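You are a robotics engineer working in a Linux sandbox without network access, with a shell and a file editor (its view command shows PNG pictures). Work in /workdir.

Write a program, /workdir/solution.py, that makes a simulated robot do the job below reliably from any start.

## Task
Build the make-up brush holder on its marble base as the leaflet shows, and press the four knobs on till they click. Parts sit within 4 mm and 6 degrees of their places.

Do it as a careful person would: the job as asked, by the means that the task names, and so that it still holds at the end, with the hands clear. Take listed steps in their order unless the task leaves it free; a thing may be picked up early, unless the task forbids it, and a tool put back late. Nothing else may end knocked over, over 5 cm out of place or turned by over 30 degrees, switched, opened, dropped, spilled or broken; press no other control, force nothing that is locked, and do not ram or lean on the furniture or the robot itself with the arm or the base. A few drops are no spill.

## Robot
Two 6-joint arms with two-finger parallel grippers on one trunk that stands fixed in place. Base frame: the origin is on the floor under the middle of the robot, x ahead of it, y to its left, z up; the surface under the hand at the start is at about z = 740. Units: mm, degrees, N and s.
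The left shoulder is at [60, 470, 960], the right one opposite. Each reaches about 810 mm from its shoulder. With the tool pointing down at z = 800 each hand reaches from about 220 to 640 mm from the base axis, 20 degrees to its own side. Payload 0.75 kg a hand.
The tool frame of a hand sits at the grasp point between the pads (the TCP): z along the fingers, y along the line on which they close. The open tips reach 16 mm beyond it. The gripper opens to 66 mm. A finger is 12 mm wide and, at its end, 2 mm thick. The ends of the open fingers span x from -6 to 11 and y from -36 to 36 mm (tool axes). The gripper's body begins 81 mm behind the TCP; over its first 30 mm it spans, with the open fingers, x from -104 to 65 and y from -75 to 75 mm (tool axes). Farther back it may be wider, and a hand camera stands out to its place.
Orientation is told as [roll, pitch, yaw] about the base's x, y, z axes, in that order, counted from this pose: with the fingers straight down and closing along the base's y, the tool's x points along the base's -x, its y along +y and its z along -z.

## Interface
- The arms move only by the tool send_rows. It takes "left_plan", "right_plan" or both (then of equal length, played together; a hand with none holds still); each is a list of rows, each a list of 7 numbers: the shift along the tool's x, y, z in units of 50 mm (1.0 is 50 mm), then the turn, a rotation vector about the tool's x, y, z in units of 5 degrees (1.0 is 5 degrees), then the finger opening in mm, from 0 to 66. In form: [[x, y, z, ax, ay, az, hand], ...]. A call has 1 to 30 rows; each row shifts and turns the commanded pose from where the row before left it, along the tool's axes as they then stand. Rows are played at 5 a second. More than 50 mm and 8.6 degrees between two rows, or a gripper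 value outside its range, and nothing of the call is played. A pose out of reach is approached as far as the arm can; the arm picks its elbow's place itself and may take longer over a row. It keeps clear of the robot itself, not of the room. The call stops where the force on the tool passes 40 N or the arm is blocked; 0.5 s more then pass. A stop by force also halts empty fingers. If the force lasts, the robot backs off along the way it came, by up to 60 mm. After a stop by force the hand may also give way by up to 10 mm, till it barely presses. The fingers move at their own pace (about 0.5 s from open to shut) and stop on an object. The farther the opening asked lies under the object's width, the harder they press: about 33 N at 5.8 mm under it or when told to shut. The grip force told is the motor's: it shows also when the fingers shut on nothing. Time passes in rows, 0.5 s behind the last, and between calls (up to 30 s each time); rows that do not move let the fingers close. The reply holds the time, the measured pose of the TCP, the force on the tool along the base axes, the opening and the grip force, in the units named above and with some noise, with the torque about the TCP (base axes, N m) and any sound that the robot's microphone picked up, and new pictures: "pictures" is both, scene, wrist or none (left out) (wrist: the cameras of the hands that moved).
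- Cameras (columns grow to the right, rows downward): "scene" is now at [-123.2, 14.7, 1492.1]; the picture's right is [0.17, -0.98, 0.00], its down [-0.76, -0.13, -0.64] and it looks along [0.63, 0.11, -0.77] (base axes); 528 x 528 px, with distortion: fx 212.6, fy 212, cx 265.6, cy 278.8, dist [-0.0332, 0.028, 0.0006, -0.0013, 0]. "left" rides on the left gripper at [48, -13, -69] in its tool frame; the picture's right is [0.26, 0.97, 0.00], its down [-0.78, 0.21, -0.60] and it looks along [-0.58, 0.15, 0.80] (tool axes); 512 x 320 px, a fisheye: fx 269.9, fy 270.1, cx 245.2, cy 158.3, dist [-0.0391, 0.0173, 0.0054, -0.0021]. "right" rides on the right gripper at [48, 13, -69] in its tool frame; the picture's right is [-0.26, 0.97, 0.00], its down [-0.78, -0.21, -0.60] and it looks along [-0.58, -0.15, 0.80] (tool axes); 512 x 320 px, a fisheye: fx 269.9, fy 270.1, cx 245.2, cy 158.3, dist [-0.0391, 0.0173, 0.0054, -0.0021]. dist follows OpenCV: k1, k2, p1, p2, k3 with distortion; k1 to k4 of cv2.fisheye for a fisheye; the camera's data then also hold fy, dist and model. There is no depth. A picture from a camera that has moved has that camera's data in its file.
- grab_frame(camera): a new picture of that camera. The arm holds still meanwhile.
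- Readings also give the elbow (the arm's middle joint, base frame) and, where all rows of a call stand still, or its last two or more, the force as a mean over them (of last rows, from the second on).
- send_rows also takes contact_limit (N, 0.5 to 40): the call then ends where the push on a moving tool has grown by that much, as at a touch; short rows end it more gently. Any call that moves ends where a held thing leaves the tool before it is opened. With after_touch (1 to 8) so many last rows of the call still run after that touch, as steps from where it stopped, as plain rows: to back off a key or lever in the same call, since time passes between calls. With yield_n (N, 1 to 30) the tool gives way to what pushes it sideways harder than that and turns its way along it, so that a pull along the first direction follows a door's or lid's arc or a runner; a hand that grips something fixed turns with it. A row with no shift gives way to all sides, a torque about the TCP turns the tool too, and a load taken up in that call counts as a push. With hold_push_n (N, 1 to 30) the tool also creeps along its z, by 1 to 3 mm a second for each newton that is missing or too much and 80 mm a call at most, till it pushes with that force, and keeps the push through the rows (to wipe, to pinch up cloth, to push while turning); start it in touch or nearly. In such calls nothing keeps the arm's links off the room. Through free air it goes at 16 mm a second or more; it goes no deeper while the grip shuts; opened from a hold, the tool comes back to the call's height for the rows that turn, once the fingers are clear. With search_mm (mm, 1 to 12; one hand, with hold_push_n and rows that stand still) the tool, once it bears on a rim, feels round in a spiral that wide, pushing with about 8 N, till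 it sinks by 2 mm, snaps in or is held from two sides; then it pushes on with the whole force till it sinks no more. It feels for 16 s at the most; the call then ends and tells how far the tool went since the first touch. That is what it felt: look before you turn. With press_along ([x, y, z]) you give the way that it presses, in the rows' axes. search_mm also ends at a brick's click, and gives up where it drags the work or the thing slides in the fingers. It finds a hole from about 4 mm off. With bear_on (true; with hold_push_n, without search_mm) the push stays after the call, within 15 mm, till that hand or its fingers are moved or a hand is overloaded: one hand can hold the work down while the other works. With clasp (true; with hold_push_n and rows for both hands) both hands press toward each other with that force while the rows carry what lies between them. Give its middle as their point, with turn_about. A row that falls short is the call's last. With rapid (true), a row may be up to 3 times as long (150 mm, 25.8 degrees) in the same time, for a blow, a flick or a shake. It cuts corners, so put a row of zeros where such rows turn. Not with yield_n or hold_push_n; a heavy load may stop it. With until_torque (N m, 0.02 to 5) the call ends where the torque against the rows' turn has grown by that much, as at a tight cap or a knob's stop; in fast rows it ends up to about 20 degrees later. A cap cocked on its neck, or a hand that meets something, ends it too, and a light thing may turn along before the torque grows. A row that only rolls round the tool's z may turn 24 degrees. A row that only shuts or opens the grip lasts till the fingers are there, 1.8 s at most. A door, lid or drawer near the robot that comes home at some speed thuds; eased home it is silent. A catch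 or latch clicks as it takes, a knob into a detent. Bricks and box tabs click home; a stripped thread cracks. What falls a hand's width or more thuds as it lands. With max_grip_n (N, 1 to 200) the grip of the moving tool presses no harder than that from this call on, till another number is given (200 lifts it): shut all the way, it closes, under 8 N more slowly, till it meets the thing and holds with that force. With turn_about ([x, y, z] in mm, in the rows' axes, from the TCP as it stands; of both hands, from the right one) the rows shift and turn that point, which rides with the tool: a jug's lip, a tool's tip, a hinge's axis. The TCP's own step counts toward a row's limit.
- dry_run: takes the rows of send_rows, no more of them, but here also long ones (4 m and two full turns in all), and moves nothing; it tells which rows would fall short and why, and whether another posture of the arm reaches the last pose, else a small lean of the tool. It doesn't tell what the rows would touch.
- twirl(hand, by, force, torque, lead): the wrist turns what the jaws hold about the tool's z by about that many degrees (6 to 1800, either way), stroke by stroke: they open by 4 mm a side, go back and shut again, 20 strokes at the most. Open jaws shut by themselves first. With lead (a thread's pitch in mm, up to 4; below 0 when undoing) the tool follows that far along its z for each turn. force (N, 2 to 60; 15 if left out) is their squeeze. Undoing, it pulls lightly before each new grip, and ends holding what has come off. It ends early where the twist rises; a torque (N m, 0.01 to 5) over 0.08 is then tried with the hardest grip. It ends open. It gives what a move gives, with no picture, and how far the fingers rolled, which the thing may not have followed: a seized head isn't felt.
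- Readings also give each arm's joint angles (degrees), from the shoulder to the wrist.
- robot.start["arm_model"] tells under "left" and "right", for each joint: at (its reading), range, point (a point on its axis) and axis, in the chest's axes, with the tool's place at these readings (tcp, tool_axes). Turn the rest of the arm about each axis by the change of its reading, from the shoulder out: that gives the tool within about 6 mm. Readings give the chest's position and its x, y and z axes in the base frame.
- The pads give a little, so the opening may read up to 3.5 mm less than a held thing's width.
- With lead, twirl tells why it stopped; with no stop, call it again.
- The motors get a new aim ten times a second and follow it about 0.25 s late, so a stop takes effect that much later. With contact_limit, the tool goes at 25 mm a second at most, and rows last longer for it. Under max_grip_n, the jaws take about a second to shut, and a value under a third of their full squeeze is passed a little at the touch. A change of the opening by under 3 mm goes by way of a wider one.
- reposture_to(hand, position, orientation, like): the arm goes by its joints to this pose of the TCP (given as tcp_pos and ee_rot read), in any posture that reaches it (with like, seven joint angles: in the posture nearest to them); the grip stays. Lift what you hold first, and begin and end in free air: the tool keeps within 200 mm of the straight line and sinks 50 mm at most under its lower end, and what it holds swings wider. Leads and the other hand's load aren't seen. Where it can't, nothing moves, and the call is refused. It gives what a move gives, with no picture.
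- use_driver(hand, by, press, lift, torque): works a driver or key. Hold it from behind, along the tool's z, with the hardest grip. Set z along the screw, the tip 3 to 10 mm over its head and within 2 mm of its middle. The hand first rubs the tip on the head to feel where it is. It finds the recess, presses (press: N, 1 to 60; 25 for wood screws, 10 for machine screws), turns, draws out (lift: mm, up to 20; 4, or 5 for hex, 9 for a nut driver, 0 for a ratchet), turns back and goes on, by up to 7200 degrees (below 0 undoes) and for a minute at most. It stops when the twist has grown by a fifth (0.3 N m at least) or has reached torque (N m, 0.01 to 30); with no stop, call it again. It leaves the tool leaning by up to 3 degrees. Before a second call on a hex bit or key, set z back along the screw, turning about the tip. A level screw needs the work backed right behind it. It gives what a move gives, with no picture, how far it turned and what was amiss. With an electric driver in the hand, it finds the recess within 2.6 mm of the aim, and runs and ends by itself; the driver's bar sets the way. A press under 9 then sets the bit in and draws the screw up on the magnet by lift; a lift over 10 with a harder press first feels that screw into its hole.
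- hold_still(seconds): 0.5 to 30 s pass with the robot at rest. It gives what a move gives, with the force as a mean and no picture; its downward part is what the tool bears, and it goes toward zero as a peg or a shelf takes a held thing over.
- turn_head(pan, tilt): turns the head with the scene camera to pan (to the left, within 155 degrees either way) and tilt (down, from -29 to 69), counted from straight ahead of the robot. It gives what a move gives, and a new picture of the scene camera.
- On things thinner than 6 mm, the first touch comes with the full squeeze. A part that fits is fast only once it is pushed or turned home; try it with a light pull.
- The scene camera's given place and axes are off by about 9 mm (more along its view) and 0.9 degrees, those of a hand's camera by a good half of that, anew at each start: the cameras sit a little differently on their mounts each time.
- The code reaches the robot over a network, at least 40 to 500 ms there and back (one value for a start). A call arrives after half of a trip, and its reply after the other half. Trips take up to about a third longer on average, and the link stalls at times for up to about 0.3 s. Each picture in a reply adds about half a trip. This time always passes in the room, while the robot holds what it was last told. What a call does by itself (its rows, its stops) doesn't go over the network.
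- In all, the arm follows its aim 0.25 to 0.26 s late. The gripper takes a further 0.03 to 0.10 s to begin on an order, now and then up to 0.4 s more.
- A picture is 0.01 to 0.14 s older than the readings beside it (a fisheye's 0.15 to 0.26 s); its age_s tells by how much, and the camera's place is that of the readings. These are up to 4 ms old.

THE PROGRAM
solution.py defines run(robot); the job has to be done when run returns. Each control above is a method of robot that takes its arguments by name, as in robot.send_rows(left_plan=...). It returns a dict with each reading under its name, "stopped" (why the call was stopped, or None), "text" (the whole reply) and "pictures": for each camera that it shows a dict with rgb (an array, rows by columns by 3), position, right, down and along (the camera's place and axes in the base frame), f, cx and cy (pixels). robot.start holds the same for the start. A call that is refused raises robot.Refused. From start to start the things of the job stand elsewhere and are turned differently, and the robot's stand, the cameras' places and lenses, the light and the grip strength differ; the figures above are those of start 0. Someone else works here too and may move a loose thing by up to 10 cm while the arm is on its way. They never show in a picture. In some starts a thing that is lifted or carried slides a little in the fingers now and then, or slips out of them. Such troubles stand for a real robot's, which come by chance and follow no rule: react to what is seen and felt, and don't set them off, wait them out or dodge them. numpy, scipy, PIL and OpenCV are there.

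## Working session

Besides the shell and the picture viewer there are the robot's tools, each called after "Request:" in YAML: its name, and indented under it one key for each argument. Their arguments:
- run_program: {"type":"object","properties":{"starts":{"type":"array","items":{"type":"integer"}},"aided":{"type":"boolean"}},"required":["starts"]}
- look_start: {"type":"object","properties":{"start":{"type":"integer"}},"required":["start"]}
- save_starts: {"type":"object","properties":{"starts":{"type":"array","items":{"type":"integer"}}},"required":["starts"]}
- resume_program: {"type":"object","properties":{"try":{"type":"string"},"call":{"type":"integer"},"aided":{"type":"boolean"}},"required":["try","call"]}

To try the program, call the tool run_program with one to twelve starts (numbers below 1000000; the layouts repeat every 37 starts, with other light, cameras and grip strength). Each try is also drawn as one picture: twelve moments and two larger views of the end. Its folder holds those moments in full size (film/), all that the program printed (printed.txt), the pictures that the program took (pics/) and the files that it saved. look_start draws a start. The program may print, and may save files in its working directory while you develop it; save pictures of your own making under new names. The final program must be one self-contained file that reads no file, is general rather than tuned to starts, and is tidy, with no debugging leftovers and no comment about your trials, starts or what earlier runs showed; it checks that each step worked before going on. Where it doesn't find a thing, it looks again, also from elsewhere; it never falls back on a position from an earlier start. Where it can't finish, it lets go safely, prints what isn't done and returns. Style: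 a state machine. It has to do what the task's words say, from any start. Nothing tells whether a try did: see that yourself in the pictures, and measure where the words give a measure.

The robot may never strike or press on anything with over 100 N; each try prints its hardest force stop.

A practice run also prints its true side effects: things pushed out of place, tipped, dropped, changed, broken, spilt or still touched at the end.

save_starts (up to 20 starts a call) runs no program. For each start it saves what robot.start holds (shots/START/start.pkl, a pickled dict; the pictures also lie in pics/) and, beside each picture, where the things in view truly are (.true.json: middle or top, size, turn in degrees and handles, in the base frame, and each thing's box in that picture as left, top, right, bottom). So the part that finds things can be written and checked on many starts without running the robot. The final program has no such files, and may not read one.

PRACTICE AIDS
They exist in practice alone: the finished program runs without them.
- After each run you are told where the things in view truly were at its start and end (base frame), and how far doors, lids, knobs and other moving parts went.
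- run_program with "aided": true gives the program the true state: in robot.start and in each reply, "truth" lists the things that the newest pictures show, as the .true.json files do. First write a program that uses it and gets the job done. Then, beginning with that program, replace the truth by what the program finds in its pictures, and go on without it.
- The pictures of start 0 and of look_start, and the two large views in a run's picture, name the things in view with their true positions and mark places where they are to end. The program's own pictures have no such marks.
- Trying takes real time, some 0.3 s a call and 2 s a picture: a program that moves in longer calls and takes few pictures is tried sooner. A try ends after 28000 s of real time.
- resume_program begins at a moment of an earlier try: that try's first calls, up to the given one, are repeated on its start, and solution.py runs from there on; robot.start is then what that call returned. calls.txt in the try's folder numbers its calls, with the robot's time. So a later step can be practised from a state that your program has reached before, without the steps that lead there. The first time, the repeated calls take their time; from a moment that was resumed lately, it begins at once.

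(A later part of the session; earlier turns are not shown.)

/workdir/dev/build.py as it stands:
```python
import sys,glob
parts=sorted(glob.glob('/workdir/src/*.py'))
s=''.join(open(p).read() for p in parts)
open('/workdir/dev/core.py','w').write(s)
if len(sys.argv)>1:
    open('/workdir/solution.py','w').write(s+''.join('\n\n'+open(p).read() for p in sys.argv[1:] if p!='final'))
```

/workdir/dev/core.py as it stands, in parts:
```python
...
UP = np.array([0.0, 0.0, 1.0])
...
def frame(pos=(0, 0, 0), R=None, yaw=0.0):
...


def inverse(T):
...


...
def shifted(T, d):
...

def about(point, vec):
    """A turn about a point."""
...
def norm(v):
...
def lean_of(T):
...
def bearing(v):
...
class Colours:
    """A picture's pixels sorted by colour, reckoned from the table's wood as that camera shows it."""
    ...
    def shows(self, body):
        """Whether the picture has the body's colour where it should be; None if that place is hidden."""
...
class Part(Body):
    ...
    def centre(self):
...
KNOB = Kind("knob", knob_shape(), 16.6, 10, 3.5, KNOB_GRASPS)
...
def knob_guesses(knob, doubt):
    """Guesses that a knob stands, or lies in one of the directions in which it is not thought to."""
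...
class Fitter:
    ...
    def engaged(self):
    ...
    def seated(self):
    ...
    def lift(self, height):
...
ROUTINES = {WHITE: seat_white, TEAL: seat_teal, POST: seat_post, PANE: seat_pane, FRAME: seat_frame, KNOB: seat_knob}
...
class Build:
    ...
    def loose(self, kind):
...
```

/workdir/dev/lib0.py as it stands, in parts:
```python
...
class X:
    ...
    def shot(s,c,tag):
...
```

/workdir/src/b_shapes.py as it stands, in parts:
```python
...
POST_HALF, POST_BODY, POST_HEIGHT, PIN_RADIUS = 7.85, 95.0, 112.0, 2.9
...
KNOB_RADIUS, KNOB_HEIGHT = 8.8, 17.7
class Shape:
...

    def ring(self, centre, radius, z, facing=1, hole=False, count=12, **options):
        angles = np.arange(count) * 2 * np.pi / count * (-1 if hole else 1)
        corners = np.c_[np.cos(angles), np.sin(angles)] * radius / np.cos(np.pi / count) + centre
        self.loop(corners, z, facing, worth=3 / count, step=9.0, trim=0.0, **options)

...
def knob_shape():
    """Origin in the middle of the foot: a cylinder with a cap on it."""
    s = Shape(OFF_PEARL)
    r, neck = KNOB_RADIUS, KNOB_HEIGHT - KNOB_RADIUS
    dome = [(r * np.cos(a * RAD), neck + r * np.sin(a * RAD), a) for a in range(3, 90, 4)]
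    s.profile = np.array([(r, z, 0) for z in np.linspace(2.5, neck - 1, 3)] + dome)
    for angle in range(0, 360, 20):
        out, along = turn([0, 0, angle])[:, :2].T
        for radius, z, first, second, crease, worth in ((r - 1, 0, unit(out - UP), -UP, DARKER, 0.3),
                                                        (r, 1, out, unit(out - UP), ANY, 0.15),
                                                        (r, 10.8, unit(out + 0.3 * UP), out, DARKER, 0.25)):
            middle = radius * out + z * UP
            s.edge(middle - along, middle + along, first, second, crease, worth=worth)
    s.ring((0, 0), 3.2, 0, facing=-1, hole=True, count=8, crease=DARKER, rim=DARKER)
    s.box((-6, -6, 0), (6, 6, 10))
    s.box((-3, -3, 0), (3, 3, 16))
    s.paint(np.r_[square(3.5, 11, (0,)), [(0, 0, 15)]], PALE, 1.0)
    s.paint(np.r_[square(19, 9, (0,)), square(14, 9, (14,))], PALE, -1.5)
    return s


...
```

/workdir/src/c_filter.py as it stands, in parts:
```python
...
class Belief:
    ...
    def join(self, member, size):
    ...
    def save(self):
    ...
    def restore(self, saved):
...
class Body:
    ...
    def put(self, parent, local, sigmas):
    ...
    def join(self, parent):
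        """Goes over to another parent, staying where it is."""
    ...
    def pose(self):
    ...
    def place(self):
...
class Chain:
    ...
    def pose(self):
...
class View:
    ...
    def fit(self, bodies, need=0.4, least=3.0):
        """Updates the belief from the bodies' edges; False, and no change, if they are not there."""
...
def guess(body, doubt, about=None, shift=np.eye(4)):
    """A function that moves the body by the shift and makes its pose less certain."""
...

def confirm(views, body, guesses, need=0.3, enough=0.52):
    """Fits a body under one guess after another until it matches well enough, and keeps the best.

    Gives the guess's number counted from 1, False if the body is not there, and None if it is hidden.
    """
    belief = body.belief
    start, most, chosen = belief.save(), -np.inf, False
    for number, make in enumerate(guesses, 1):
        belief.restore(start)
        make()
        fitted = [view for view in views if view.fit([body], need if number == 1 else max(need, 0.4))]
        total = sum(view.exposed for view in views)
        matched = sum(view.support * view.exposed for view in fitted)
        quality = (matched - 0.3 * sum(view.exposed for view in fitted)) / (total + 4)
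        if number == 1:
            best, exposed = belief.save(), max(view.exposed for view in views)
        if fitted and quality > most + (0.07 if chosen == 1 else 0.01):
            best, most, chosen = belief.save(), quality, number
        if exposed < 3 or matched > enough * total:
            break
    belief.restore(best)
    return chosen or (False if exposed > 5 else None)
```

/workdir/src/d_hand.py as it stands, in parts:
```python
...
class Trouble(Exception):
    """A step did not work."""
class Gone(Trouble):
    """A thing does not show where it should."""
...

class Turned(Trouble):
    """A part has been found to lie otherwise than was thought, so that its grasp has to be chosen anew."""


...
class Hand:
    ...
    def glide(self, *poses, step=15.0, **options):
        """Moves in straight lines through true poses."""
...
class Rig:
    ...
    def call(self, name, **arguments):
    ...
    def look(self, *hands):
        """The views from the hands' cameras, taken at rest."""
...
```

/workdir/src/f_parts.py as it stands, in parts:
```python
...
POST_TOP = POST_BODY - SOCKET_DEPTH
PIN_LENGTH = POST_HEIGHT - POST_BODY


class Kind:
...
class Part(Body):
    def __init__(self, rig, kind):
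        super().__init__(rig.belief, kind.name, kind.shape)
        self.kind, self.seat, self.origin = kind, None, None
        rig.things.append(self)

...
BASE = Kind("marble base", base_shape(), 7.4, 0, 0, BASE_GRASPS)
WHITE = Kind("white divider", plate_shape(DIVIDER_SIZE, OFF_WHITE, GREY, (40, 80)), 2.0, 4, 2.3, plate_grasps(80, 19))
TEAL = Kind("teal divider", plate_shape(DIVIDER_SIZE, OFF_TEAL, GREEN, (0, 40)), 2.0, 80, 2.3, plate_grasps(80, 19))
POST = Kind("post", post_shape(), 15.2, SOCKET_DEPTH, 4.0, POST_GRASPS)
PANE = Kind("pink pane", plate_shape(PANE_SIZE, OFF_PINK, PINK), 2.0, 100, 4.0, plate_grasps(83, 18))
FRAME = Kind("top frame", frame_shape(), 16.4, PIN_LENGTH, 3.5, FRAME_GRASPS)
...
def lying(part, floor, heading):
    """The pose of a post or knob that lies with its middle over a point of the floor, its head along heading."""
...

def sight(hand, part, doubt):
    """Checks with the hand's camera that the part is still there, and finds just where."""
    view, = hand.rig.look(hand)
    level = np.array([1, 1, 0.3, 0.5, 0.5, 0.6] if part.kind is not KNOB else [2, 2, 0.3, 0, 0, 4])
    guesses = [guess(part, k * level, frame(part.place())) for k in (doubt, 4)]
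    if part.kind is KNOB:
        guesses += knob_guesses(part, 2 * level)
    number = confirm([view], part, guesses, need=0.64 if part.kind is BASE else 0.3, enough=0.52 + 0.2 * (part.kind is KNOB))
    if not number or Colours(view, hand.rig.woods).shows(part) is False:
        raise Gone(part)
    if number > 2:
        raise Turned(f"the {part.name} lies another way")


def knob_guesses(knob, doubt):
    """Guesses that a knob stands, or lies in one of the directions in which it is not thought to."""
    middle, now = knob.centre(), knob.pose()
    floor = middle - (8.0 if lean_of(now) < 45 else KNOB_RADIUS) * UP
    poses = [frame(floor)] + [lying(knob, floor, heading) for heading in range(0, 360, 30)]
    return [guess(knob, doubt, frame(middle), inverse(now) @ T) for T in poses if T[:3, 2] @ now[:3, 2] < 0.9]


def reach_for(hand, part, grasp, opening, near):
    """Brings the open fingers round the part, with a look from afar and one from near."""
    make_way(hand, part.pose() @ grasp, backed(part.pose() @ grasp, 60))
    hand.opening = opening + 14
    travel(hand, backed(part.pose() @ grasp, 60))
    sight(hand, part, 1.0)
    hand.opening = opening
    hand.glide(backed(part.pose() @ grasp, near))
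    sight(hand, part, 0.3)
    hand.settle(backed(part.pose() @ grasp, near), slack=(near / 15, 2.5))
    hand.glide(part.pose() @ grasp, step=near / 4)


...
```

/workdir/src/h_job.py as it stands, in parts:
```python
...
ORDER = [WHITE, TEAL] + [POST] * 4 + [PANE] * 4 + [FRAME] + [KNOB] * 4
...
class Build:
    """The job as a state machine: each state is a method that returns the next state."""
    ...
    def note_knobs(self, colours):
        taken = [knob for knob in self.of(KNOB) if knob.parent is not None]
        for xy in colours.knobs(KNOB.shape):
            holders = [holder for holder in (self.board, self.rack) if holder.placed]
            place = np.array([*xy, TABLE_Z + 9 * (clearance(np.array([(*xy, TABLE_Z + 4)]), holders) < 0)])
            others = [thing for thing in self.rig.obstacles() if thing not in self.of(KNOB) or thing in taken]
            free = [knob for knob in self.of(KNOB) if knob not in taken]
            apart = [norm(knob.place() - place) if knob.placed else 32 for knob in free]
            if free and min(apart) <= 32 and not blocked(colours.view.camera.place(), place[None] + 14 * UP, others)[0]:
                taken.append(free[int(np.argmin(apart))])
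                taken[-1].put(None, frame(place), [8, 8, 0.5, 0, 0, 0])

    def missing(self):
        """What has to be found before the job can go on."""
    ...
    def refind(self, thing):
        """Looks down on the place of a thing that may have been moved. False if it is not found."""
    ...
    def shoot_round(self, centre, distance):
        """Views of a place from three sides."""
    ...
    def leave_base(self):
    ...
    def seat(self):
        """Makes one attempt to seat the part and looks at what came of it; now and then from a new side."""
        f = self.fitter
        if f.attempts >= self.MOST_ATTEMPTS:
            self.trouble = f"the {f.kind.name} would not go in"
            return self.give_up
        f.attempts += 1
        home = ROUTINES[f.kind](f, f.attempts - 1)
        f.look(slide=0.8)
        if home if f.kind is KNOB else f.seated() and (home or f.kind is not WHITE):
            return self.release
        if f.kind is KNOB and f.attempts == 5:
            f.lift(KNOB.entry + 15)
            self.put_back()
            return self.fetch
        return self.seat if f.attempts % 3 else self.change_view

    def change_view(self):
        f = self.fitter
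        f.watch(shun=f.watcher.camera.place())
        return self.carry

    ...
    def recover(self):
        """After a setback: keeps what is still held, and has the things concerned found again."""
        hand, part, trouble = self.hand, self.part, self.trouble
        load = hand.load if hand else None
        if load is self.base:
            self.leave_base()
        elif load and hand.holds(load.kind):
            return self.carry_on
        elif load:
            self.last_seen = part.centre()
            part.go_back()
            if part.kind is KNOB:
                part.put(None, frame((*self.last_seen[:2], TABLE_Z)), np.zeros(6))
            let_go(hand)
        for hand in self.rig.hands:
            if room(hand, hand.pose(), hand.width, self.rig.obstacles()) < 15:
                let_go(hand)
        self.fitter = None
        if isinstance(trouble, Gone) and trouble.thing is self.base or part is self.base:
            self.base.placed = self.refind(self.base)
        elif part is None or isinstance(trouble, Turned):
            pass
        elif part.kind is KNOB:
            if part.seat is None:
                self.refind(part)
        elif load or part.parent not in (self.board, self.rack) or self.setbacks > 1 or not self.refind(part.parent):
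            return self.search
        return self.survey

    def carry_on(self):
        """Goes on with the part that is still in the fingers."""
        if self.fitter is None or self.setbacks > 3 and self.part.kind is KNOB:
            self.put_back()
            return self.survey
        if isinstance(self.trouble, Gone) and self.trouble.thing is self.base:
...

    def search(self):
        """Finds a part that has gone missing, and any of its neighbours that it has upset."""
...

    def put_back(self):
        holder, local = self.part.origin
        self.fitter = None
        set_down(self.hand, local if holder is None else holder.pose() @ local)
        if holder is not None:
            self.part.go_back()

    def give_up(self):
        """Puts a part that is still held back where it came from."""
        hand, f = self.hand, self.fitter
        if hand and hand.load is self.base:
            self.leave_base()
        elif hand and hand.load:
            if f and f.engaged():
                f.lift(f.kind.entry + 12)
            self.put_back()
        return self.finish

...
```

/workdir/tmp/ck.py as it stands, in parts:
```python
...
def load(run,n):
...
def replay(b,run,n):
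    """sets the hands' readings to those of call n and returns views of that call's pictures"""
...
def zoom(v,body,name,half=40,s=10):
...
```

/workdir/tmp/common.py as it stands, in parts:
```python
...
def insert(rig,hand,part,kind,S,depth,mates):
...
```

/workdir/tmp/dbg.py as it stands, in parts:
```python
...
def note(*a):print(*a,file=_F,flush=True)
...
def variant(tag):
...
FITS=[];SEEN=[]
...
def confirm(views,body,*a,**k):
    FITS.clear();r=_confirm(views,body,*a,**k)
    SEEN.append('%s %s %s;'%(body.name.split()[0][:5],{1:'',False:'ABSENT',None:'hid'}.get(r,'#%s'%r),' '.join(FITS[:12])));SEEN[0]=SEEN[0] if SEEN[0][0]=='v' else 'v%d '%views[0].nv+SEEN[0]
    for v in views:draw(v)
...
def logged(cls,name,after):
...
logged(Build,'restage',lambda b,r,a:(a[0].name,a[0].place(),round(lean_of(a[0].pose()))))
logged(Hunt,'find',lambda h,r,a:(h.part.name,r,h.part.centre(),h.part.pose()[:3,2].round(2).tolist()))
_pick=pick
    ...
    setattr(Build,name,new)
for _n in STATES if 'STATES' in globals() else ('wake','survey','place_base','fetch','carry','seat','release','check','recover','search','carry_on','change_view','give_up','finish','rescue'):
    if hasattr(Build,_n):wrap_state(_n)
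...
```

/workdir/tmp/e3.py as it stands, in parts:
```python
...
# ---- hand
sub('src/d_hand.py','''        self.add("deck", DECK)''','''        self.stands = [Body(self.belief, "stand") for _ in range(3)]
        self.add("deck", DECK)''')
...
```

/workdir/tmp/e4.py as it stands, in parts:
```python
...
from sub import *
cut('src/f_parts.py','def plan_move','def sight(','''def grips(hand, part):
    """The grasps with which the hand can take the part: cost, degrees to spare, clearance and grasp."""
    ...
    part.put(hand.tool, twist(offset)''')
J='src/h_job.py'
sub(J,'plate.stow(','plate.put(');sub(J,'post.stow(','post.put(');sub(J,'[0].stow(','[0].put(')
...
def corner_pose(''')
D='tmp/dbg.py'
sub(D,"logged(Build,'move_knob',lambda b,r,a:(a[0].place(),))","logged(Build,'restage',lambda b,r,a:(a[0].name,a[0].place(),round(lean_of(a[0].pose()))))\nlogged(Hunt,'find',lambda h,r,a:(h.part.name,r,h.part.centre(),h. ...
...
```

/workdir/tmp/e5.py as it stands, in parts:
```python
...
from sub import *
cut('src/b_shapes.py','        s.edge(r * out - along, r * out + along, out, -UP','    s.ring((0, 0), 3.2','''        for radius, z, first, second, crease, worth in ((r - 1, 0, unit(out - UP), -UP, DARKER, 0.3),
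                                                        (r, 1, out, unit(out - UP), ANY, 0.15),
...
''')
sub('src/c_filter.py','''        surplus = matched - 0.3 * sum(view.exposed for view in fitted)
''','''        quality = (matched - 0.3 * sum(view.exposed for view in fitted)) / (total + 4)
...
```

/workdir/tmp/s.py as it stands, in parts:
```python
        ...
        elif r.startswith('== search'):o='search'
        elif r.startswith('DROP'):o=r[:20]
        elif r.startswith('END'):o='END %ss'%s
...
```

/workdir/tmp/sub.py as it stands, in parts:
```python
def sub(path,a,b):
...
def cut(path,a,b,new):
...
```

```bash
cd /workdir; python tmp/s.py 022; grep -n "pick knob" runs/022_start3/log.txt; awk '/pick knob/{n++} n>=2' runs/022_start3/log.txt | cut -c1-230 | head -60
```

```text
022_start3 slide W1 slide T1 P1 P1 P1 P1 p1 p4 p1 p1 F1 K1 < knob is not where it should be>@523 END 971s
337:[439 676s] pick knob right [645.2 -69.3 740. ] lean 0 tilt 39
359:[467 720s] pick knob right [567.4 -43.9 740. ] lean 0 tilt 32
[467 720s] pick knob right [567.4 -43.9 740. ] lean 0 tilt 32
       v140 knob  r:0.60/8 r:0.60/8 r:0.65/7 r:0.68/7 r!0.33/7 r!0.21/9 r:0.41/7 r!0.27/6 r!0.35/6 r:0.43/6 r!0.31/8 r!0.38/6; knob  r:0.61/8 r:0.62/8 r!0.36/9 r:0.57/8 r!0.36/9 r!0.20/12 r!0.35/7 r!0.19/6 r!0.37/7 r:0.49/6 r!0.33
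[480 740s] == carry
       v142 marbl  l:0.64/19 r!0.00/0; knob  r:0.37/8 l:0.53/4 r!0.37/8 l:0.66/5 r!0.38/8 l:0.73/5 r!0.32/9 l:0.68/5; top  l:0.71/31 r:0.68/34;
[483 746s] look [ 1.2 -3.3 23.  -0.9  0.4 -0.2] [0.5 0.5 0.3] [ 0.2  0.3  0.5 -0.   0.1  0.1]
[483 746s] == seat knob 0
[485 748s] hover [ 0.4 -0.8 12.5 -0.   0.1 -0.4]
       v144 marbl  l:0.64/19 r!0.00/0; knob  r:0.36/9 l:0.68/4 r!0.35/8 l:0.69/5 r!0.35/8 l:0.68/5 r!0.36/9 l:0.69/5; top  l:0.72/30 r:0.61/31;
[486 750s] look [ 0.5 -0.2 12.8  0.5 -0.1 -0.5] [0.4 0.5 0.3] [0.2 0.4 0.5 0.  0.  0.1]
[488 752s] hover [ 0.4  0.3 14.  -0.1 -0.   0.2]
[489 754s] press [ 1.4  2.1  9.6  0.5 -0.6  0.4]
[490 759s] trace [ 1.2  1.7  9.7  0.6 -0.7  0.5]
       v146 marbl  l:0.61/19 r!0.00/0; knob  r:0.39/8 l:0.59/4 r!0.35/9 l:0.65/4 r!0.37/8 l:0.68/5 r!0.38/8 l:0.66/5; top  l:0.71/29 r:0.64/31;
[491 760s] look [ 2.2  2.2  9.6  0.5 -0.7  0.5] [0.5 0.5 0.3] [-0.3  0.7  0.6 -0.   0.1 -0.1]
[491 760s] == seat knob 1
[492 762s] press [ 2.7  2.7 16.2  0.7 -0.6  0.6]
[493 763s] hover [ 0.8 -0.3 13.   0.2 -0.1 -0.2]
[494 765s] press [ 1.6  0.9  9.7  0.2 -0.4  0. ]
[495 769s] trace [ 2.8  2.2  9.6  0.6 -0.3  0.2]
       v148 marbl  l:0.62/19 r!0.00/0; knob  r:0.36/7 l:0.63/4 r!0.35/8 l:0.66/4 r!0.37/9 l:0.72/5 r!0.33/8 l:0.64/4; top  l:0.71/29 r:0.64/31;
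[496 770s] look [ 2.9  2.4  9.6  0.6 -0.2  0.2] [0.5 0.5 0.3] [-1.   0.8  0.7 -0.1  0.  -0.2]
[496 770s] == seat knob 2
[497 772s] press [ 3.   3.1 16.4  0.7 -0.5  0.7]
[501 776s] hover [ 1.6 -0.6 13.4  0.2  0.1 -0.3]
[502 778s] press [ 3.6  0.9  9.4  0.4 -0.4 -0.2]
[503 782s] trace [ 3.7  2.1  9.4  0.5 -0.6  0.3]
       v150 marbl  l:0.61/19 r!0.00/0; knob  r:0.38/7 l:0.57/4 r!0.40/8 l:0.62/4 r!0.36/9 l:0.68/5 r!0.37/8 l:0.59/4; top  l:0.69/28 r:0.65/31;
[504 783s] look [ 4.1  2.   9.7  0.6 -0.6  0.2] [0.5 0.5 0.4] [-1.   0.7  0.7 -0.2  0.1 -0.4]
[504 783s] == change_view
[506 787s] == carry
       v152 marbl  l:0.74/18 r!0.00/0; knob  r:0.37/8 l:0.68/3 r!0.39/8 l:0.71/3 r!0.38/8 l:0.67/3 r!0.38/8 l:0.70/3; top  l:0.71/21 r:0.66/31;
[507 788s] look [ 4.1  1.8  9.9  0.3 -0.1  0.1] [0.5 0.5 0.4] [-0.8  0.7  0.7 -0.2  0.1 -0.3]
[507 788s] == seat knob 3
[508 790s] press [ 5.5  2.6 14.7  0.3 -0.4  0.1]
[513 795s] hover [ 2.6  1.  12.9 -0.1  0.  -0.3]
[514 797s] press [ 3.6  3.9  9.7  0.6 -0.5  0.1]
[515 801s] trace [ 3.8  3.6  9.7  0.6 -0.6  0.2]
       v154 marbl  l:0.75/18 r!0.00/0; knob  r!0.27/6 l:0.66/3 r!0.31/6 l:0.75/3 r!0.29/5 l:0.76/3 r!0.17/6 l:0.66/3; top  l:0.71/21 r:0.65/32;
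[516 802s] look [3.  2.5 9.9 0.  0.1 0.1] [0.5 0.5 0.6] [-0.4  0.3  0.6 -0.1  0.   0. ]
[516 802s] == seat knob 4
[517 804s] press [ 2.8  2.6 11.8 -0.1  0.4  0. ]
[520 807s] hover [-0.5  0.  11.8 -0.1  0.2 -0. ]
[521 809s] press [ 1.1  1.   9.4  0.5 -0.7 -0.2]
[522 813s] trace [ 0.4  1.   9.4  0.7 -0.6  0.3]
       v156 marbl  l:0.76/18 r!0.00/0; knob ABSENT r!0.30/6 l!0.00/2 r!0.29/5 l!0.00/2 r!0.28/5 l!0.00/2 r!0.28/6 l!0.00/2;
[523 814s] TROUBLE Gone('the knob is not where it should be')
[523 814s] == recover
[523 814s] == carry_on
[523 814s] == change_view
[525 818s] == carry
       v158 marbl  l:0.64/19 r!0.00/0; knob  r:0.32/6 l:0.67/4 r!0.31/5 l:0.69/4 r!0.29/6 l:0.66/4 r!0.30/6 l:0.69/4; top  l:0.69/29 r:0.66/31;
[526 819s] look [ 1.2  2.   9.2  0.7 -0.5  0.4] [0.5 0.6 0.4] [-0.5  0.3  0.6 -0.1  0.   0. ]
[526 819s] == seat knob 5
[527 821s] press [ 1.9  1.3 16.7  0.7 -0.9  0.4]
[530 824s] hover [ 1.1 -0.4 13.  -0.1 -0.1  0.1]
[531 826s] press [ 2.7  1.6  9.3  0.3 -0.5  0.3]
[532 830s] trace [ 2.6  1.   9.4  0.6 -0.7  0.1]
       v160 marbl  l:0.64/19 r!0.00/0; knob  r:0.33/6 l:0.60/4 r!0.33/5 l:0.67/4 r!0.33/5 l:0.70/4 r!0.33/6 l:0.63/4; top  l:0.70/28 r:0.67/31;
[533 831s] look [ 2.7  1.2  9.4  0.9 -0.9  0.1] [0.5 0.6 0.4] [-0.5  0.5  0.6 -0.1 -0.   0.1]
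[533 831s] == change_view
```

```bash
cd /workdir; grep -A1 "pick knob" runs/022_start3/log.txt | cut -c1-600; cat tmp/t3.py; cat dev/mont.py; python dev/mont.py tmp/m.png 2 0.8 runs/022_start3/v140.jpg runs/022_start3/v141.jpg runs/022_start3/v142.jpg runs/022_start3/v143.jpg
```

```text
[439 676s] pick knob right [645.2 -69.3 740. ] lean 0 tilt 39
       v130 knob  r:0.66/9 r:0.66/9 r!0.31/8 r!0.37/7 r!0.33/8 r!0.28/10 r!0.31/10 r!0.21/9 r!0.27/9 r!0.35/7 r!0.34/8 r!0.30/9; knob  r:0.60/8 r:0.60/8 r!0.23/10 r!0.26/9 r!0.23/10 r!0.21/13 r!0.29/9 r!0.27/9 r!0.25/8 r!0.33/6 r!0.30/7 r!0.30/9;
--
[467 720s] pick knob right [567.4 -43.9 740. ] lean 0 tilt 32
       v140 knob  r:0.60/8 r:0.60/8 r:0.65/7 r:0.68/7 r!0.33/7 r!0.21/9 r:0.41/7 r!0.27/6 r!0.35/6 r:0.43/6 r!0.31/8 r!0.38/6; knob  r:0.61/8 r:0.62/8 r!0.36/9 r:0.57/8 r!0.36/9 r!0.20/12 r!0.35/7 r!0.19/6 r!0.37/7 r:0.49/6 r!0.33/7 r!0.39/6;
from ck import *
import re,time
for run in sys.argv[1:]:
    L=open(f'/workdir/runs/{run}/log.txt').read().split('\n')
    LG={e['n']:e for e in pickle.load(open(f'/workdir/runs/{run}/log.pkl','rb'))}
    o=[]
    for i,l in enumerate(L):
        if 'pick knob' in l and 'knob  ' in L[i+1] and 'ABSENT' not in L[i+1] and 'TROUBLE' not in L[i+2]:
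            n=int(l[1:].split()[0]);b,_=S.restore(f'/workdir/runs/{run}/ck_{n:04d}.pkl')
            for k in b.of(KNOB):k.shape=KNOB.shape
            p=np.array(re.search(r'\[([^\]]*)\] tilt',l)[1].split(),float)
            k=min(b.loose(KNOB),key=lambda k:norm(k.place()-p));h=getattr(b.rig,l.split()[4])
            for m,d in zip([m for m in LG if m>n and LG[m]['args'].get('pictures')=='wrist'][:2],(1,.3)):
                v,=replay(b,run,m);level=np.array([2,2,.3,0,0,4]);s=b.rig.belief.save();r=[]
                gs=[guess(k,x*level,frame(k.place())) for x in(d,4)]+knob_guesses(k,2*level)
                for g in gs:
                    b.rig.belief.restore(s);g();v.fit([k],.3);r.append(((v.support-.3)*v.exposed/(v.exposed+4)*100,))
                b.rig.belief.restore(s);num=confirm([v],k,gs,enough=.72)
                o.append('%.0f/%.0f%s'%(*max(r[:2]),*max(r[2:]),'' if num==1 else '#%s %.0f'%(num,bearing(k.pose()[:3,2]))))
    print(run[9:],*o)
import sys,cv2,numpy as np
def mont(ims,cols,out):
    h=max(i.shape[0] for i in ims);w=max(i.shape[1] for i in ims)
    rows=(len(ims)+cols-1)//cols
    M=np.zeros((rows*h,cols*w,3),np.uint8)
    for k,i in enumerate(ims):
        r,c=divmod(k,cols);M[r*h:r*h+i.shape[0],c*w:c*w+i.shape[1]]=i
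    cv2.imwrite(out,M)
if __name__=='__main__':
    out=sys.argv[1];cols=int(sys.argv[2]);s=float(sys.argv[3])
    ims=[]
    for f in sys.argv[4:]:
        i=cv2.imread(f);i=cv2.resize(i,None,fx=s,fy=s,interpolation=cv2.INTER_CUBIC if s>=1 else cv2.INTER_AREA)
        cv2.putText(i,'/'.join(f.split('/')[-3:])[-34:],(3,14),0,0.45,(0,255,255),1);ims.append(i)
    mont(ims,cols,out)
```

View /workdir/tmp/m.png

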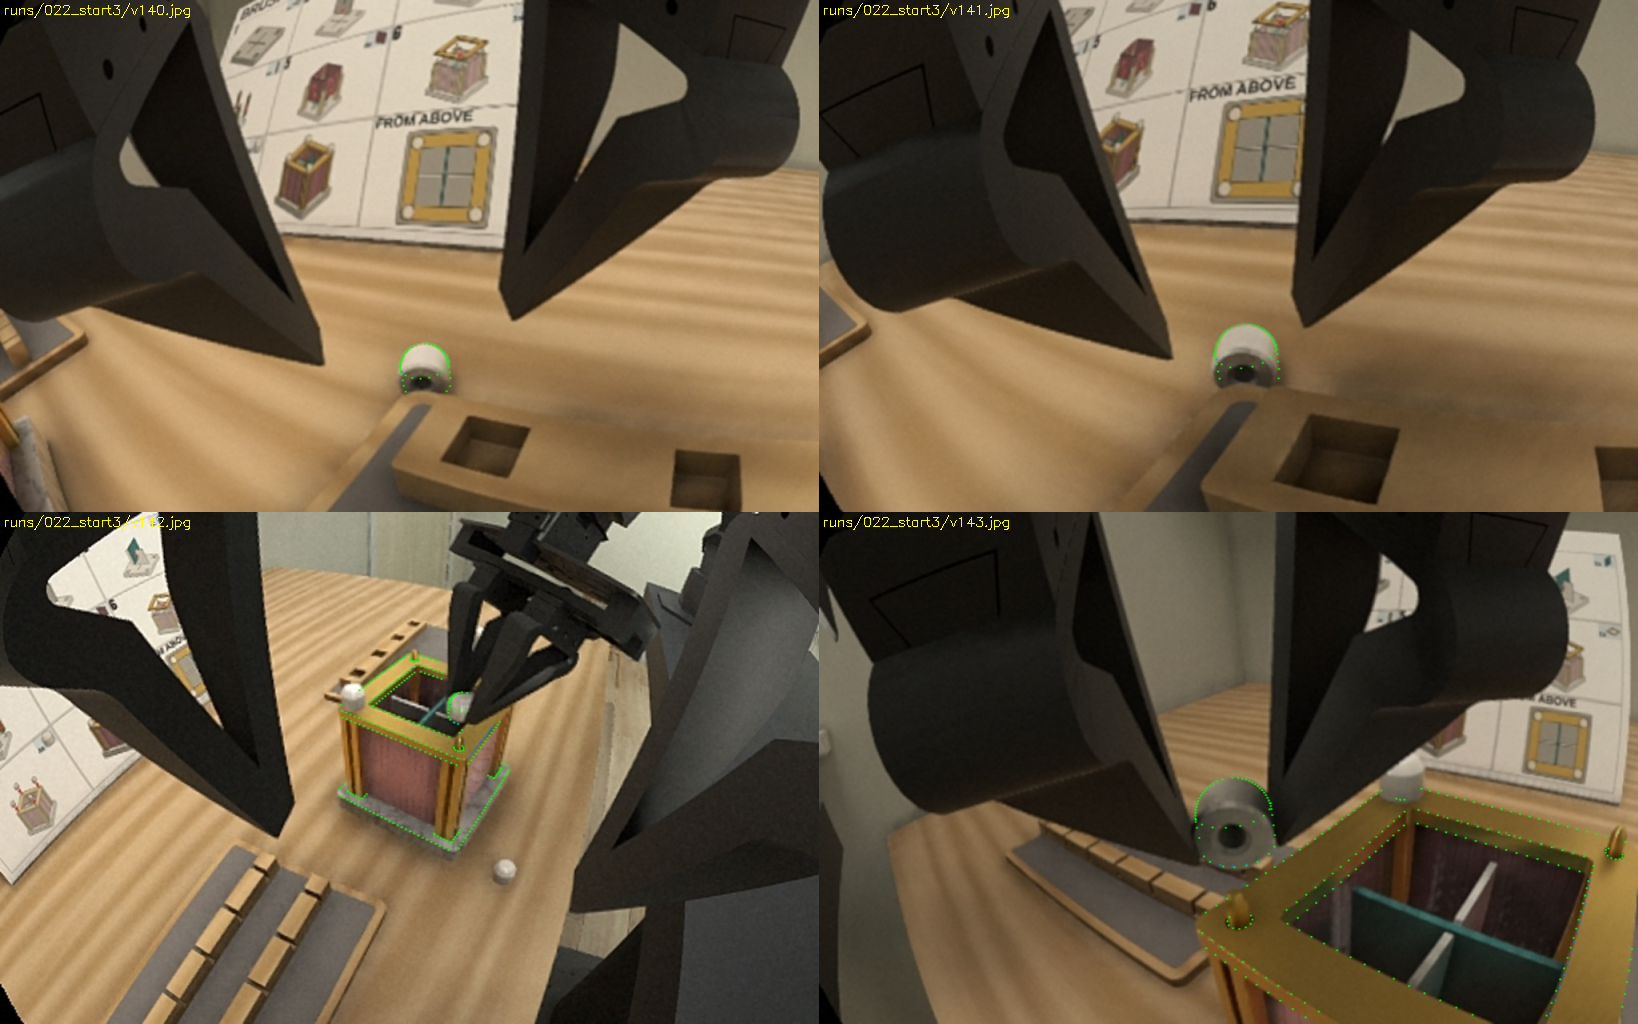

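```bash
cd /workdir/tmp; cat > t4.py <<'E'
from ck import *
run='022_start3';b=load(run,467)
LG={e['n']:e for e in pickle.load(open(f'/workdir/runs/{run}/log.pkl','rb'))}
ms=[m for m in LG if m>467 and LG[m]['args'].get('pictures')=='wrist'][:2]
k=min(b.loose(KNOB),key=lambda k:norm(k.place()-(567,-44,740)))
k.shape=KNOB.shape
for j,m in enumerate(ms):
    v,=replay(b,run,m);level=np.array([2,2,.3,0,0,4]);s=b.rig.belief.save()
    gs=[guess(k,level,frame(k.place()))]+knob_guesses(k,2*level)
    for i,g in enumerate(gs[:3]):
        b.rig.belief.restore(s);g();v.fit([k],.3);print(v.support,v.exposed,k.centre(),bearing(k.pose()[:3,2]));zoom(v,k,f'z{j}{i}.png',30,8)
    b.rig.belief.restore(s)
E
python t4.py; python ../dev/mont.py m.png 3 1 z0[012].png z1[012].png
```

```text
ck_0467.pkl fetch
0.5970630245774321 8.700000000000003 [571.7 -41.9 748. ] 43.874121908848174
0.6529922860568189 7.227500000000003 [569.5 -43.4 750.2] 18.628455969508778
0.6876668275090879 7.185 [569.5 -43.2 750.1] 21.286890208876933
0.6186131148958952 8.610000000000003 [571.6 -42.1 748. ] 124.81618316355205
0.5583059763242629 8.940000000000001 [569.1 -43.6 749.8] 21.062981237170955
0.5754091536156313 8.3725 [569.4 -43.3 749.4] 22.347203663977435
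```

View /workdir/tmp/m.png

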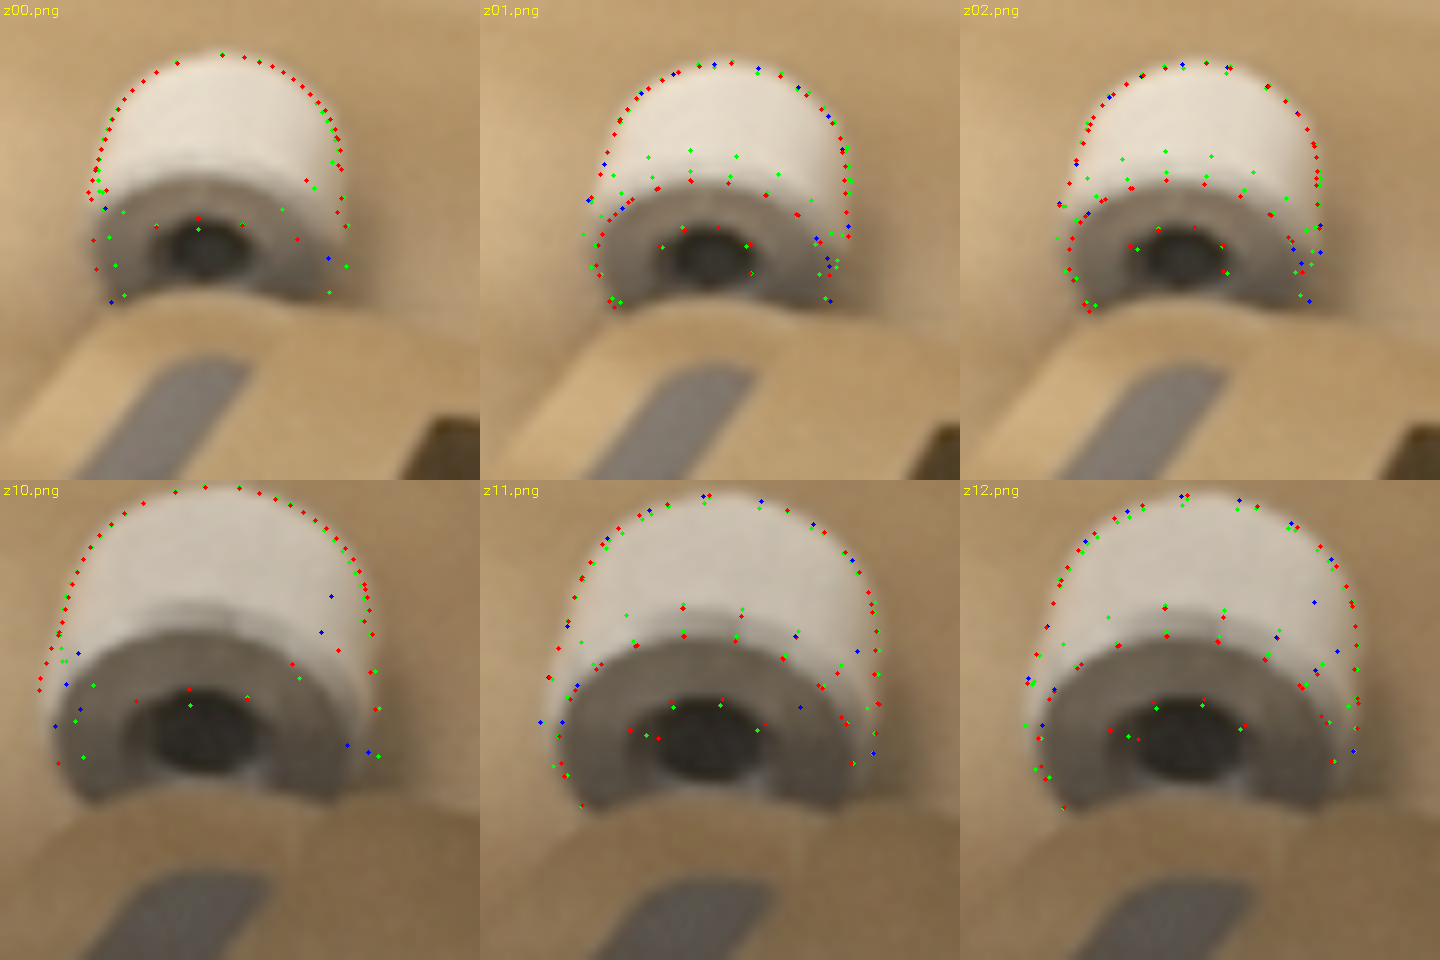

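```bash
cd /workdir; python - <<'E'
import sys;sys.path.insert(0,'tmp')
from sub import *
sub('src/c_filter.py','def confirm(views, body, guesses, need=0.3, enough=0.52):','def confirm(views, body, guesses, need=0.3, enough=0.52, bias=0.07):')
sub('src/c_filter.py','''    Gives the guess's number counted from 1, False if the body is not there, and None if it is hidden.
''','''    The first guess is favoured by the bias. Gives the number of the guess kept, counted from 1,
    False if the body is not there, and None if it is hidden.
''')
sub('src/c_filter.py','(0.07 if chosen == 1 else 0.01)','(bias if chosen == 1 else 0.01)')
sub('src/b_shapes.py','''    def ring(self, centre, radius, z, facing=1, hole=False, count=12, **options):''','''    def ring(self, centre, radius, z, facing=1, hole=False, count=12, worth=3.0, **options):''')
sub('src/b_shapes.py','worth=3 / count, step=9.0','worth=worth / count, step=9.0')
sub('src/b_shapes.py','s.ring((0, 0), 3.2, 0, facing=-1, hole=True, count=8, crease','s.ring((0, 0), 3.1, 0, facing=-1, hole=True, count=8, worth=5.0, crease')
sub('src/f_parts.py','self.kind, self.seat, self.origin = kind, None, None','self.kind, self.seat, self.origin, self.studied = kind, None, None, False')
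cut('src/f_parts.py','def sight(hand','def reach_for','''def sight(hand, part, doubt):
    """Checks with the hand's camera that the part is still there, and finds just where."""
    view, = hand.rig.look(hand)
    level = KNOB_DOUBT / 2 if part.kind is KNOB else np.array([1, 1, 0.3, 0.5, 0.5, 0.6])
    guesses = [guess(part, k * level, frame(part.centre())) for k in (doubt, 4)]
    if part.kind is KNOB and not part.studied:
        number = confirm([view], part, guesses + knob_guesses(part), enough=0.72, bias=-0.01)
    else:
        number = confirm([view], part, guesses, need=0.64 if part.kind is BASE else 0.3)
    if not number or Colours(view, hand.rig.woods).shows(part) is False:
        raise Gone(part)
    if number > len(guesses):
        raise Toppled(f"the {part.name} may lie on its side")


def knob_guesses(knob):
    """Guesses that a knob stands, or lies in one of the directions in which it is not thought to."""
    middle, now = knob.centre(), knob.pose()
    floor = middle - (8.0 if lean_of(now) < 45 else KNOB_RADIUS) * UP
    poses = [frame(floor)] + [lying(knob, floor, heading) for heading in range(0, 360, 30)]
    return [guess(knob, KNOB_DOUBT, frame(middle), inverse(now) @ T) for T in poses if T[:3, 2] @ now[:3, 2] < 0.9]


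''')
sub('src/f_parts.py','''PIN_LENGTH = POST_HEIGHT - POST_BODY
''','''PIN_LENGTH = POST_HEIGHT - POST_BODY
KNOB_DOUBT = np.array([4, 4, 0.6, 0, 0, 8])
''')
sub('src/d_hand.py','''class Turned(Trouble):
    """A part has been found to lie otherwise than was thought, so that its grasp has to be chosen anew."""''','''class Toppled(Trouble):
    """A knob looks as if it did not stand on its foot."""''')
sub('src/h_job.py','''                taken[-1].put(None, frame(place), [8, 8, 0.5, 0, 0, 0])
''','''                taken[-1].put(None, frame(place), [8, 8, 0.5, 0, 0, 0])
                taken[-1].studied = False
''')
cut('src/h_job.py','''        if f.attempts >= self.MOST_ATTEMPTS:''','''    def change_view''','''        if f.attempts >= (4 if f.kind is KNOB else self.MOST_ATTEMPTS):
            self.trouble, self.setbacks = f"the {f.kind.name} would not go in", self.setbacks + 1
            if f.kind is not KNOB or self.setbacks > self.MOST_SETBACKS:
                return self.give_up
            self.put_back()
            return self.study
        f.attempts += 1
        home = ROUTINES[f.kind](f, f.attempts - 1)
        f.look(slide=0.8)
        if home if f.kind is KNOB else f.seated() and (home or f.kind is not WHITE):
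            return self.release
        return self.seat if f.attempts % 3 else self.change_view

''')
sub('src/h_job.py','''        elif part is None or isinstance(trouble, Turned):
            pass
        elif part.kind is KNOB:
            if part.seat is None:
                self.refind(part)
''','''        elif part is None:
            pass
        elif part.kind is KNOB:
            if isinstance(trouble, Toppled) or part.seat is None and self.refind(part) and load:
                return self.study
''')
sub('src/h_job.py','''    def search(self):''','''    def study(self):
        """Looks at a knob from three sides to tell whether it stands, or how it lies."""
        knob = self.part
        views = [shot.view for shot in self.shoot_round(knob.centre(), 150)]
        guesses = [guess(knob, KNOB_DOUBT, frame(knob.centre()))] + knob_guesses(knob)
        knob.placed = knob.studied = bool(confirm(views, knob, guesses, enough=1.0, bias=0.0))
        return self.survey

    def search(self):''')
sub('src/h_job.py','''        holder, local = self.part.origin
        self.fitter = None
''','''        holder, local = self.part.origin
        f, self.fitter = self.fitter, None
        if f and f.engaged():
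            f.lift(f.kind.entry + 12)
''')
sub('src/h_job.py','''        hand, f = self.hand, self.fitter
        if hand and hand.load is self.base:
            self.leave_base()
        elif hand and hand.load:
            if f and f.engaged():
                f.lift(f.kind.entry + 12)
            self.put_back()
''','''        if self.hand and self.hand.load is self.base:
            self.leave_base()
        elif self.hand and self.hand.load:
            self.put_back()
''')
sub('src/h_job.py','''        if self.fitter is None or self.setbacks > 3 and self.part.kind is KNOB:''','''        if self.fitter is None:''')
sub('tmp/dbg.py',"'recover','search','carry_on'","'recover','search','study','carry_on'")
sub('tmp/dbg.py',"logged(Hunt,","logged(Build,'study',lambda b,r,a:(b.part.placed,b.part.centre(),'lean',round(lean_of(b.part.pose())),round(bearing(b.part.pose()[:3,2]))))\nlogged(Hunt,")
sub('tmp/dbg.py',"' '.join(FITS[:12])","' '.join(FITS[:45 if len(views)>2 else 6])")
sub('tmp/s.py',"        elif r.startswith('DROP')","        elif r.startswith('study'):o='study:'+r.split('lean')[1].split()[0]+('' if 'True' in r else '-')\n        elif r.startswith('DROP')")
E
grep -n "Turned" src/*; cat > tmp/x_drop.py <<'E'
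MODE=variant('drop023')
PLAN={0:'P',1:'P',2:'P',3:'P',4:'FK',5:'FK',6:'K',7:'K',8:'K',9:'K',10:'p',11:'W'}[MODE%12]
note('VARIANT',MODE,PLAN)
if PLAN!='W':ORDER[:]=[POST]*4+([PANE]*4+[FRAME] if PLAN=='p' else [FRAME])+[KNOB]*4+[WHITE,TEAL]+([] if PLAN=='p' else [PANE]*4)
DROPPED=[];RNG=np.random.default_rng(MODE)
_pick2=pick
def pick(hand,part,g):
    _pick2(hand,part,g)
    if {POST:'P',FRAME:'F',KNOB:'K',PANE:'p',WHITE:'W',TEAL:'W'}[part.kind] in PLAN and part not in DROPPED:
        if DROPPED or part.kind is KNOB:
            hand.glide(about(hand.pose()[:3,3],np.r_[RNG.normal(0,16 if part.kind is KNOB else 4,2),0])@shifted(hand.pose(),np.r_[RNG.normal(0,5,2),0]))
        DROPPED.append(part);note(now(),'DROP',part.name)
        hand.rig.call('send_rows',pictures='none',**{hand.side+'_plan':[[0.]*6+[float(hand.width+6)]]*2+[[0.]*7]*3})
        raise Trouble('the part slipped')
_fetch=Build.fetch
def fetch(self):
    n=sum(p.seat is not None for p in self.parts)
    return self.finish if n>={'P':4,'p':8,'W':2}.get(PLAN,9) else _fetch(self)
Build.fetch=fetch
E
python dev/build.py tmp/dbg.py; cd tmp; sed -i 's/knob_guesses(k,2\*level)/knob_guesses(k)/' t4.py t3.py; python t4.py; cd ..; python dev/build.py tmp/dbg.py tmp/x_drop.py
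```

```text
ck_0467.pkl fetch
0.5970630245774321 8.700000000000003 [571.7 -41.9 748. ] 43.874121908848174
0.6864061941640749 8.877500000000001 [569.5 -43.4 750.2] 19.097557517773417
0.7120709770306493 8.685 [569.6 -43.2 750. ] 21.035031375497372
0.6186131148958952 8.610000000000003 [571.6 -42.1 748. ] 124.81618316355205
0.5200442501118097 9.940000000000001 [569.6 -43.3 749.5] 20.406595900403953
0.539339320251642 9.372499999999999 [569.8 -43.  749.4] 23.749441458024126
```

```bash
cd /workdir; sed -i 's/s.ring((0, 0), 3.1, 0, facing=-1/s.ring((0, 0), 2.75, 0.15, facing=-1/' src/b_shapes.py; python dev/build.py tmp/dbg.py; cd tmp; python t4.py; cd ..; python dev/build.py tmp/dbg.py tmp/x_drop.py
```

```text
ck_0467.pkl fetch
0.5970630245774321 8.700000000000003 [571.7 -41.9 748. ] 43.874121908848174
0.6186051046188685 8.877500000000001 [569.1 -43.7 750.6] 19.766027073741242
0.6824492896244951 8.777500000000003 [569.6 -43.2 750.1] 22.309688117950795
0.6186131148958952 8.610000000000003 [571.6 -42.1 748. ] 124.81618316355205
0.43304730490985 9.950000000000001 [570.  -43.  749.5] 14.884162127160275
0.5611820123734844 8.907499999999999 [570.2 -42.8 749.3] 25.618554852419006
```

```bash
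cd /workdir; sed -i 's/s.ring((0, 0), 2.75, 0.15, facing=-1/s.ring((0, 0), 3.0, 0, facing=-1/' src/b_shapes.py; python dev/build.py tmp/dbg.py tmp/x_drop.py; rm -rf /tmp/var/drop023*; python -m py_compile solution.py
```

```text
(no output)
```

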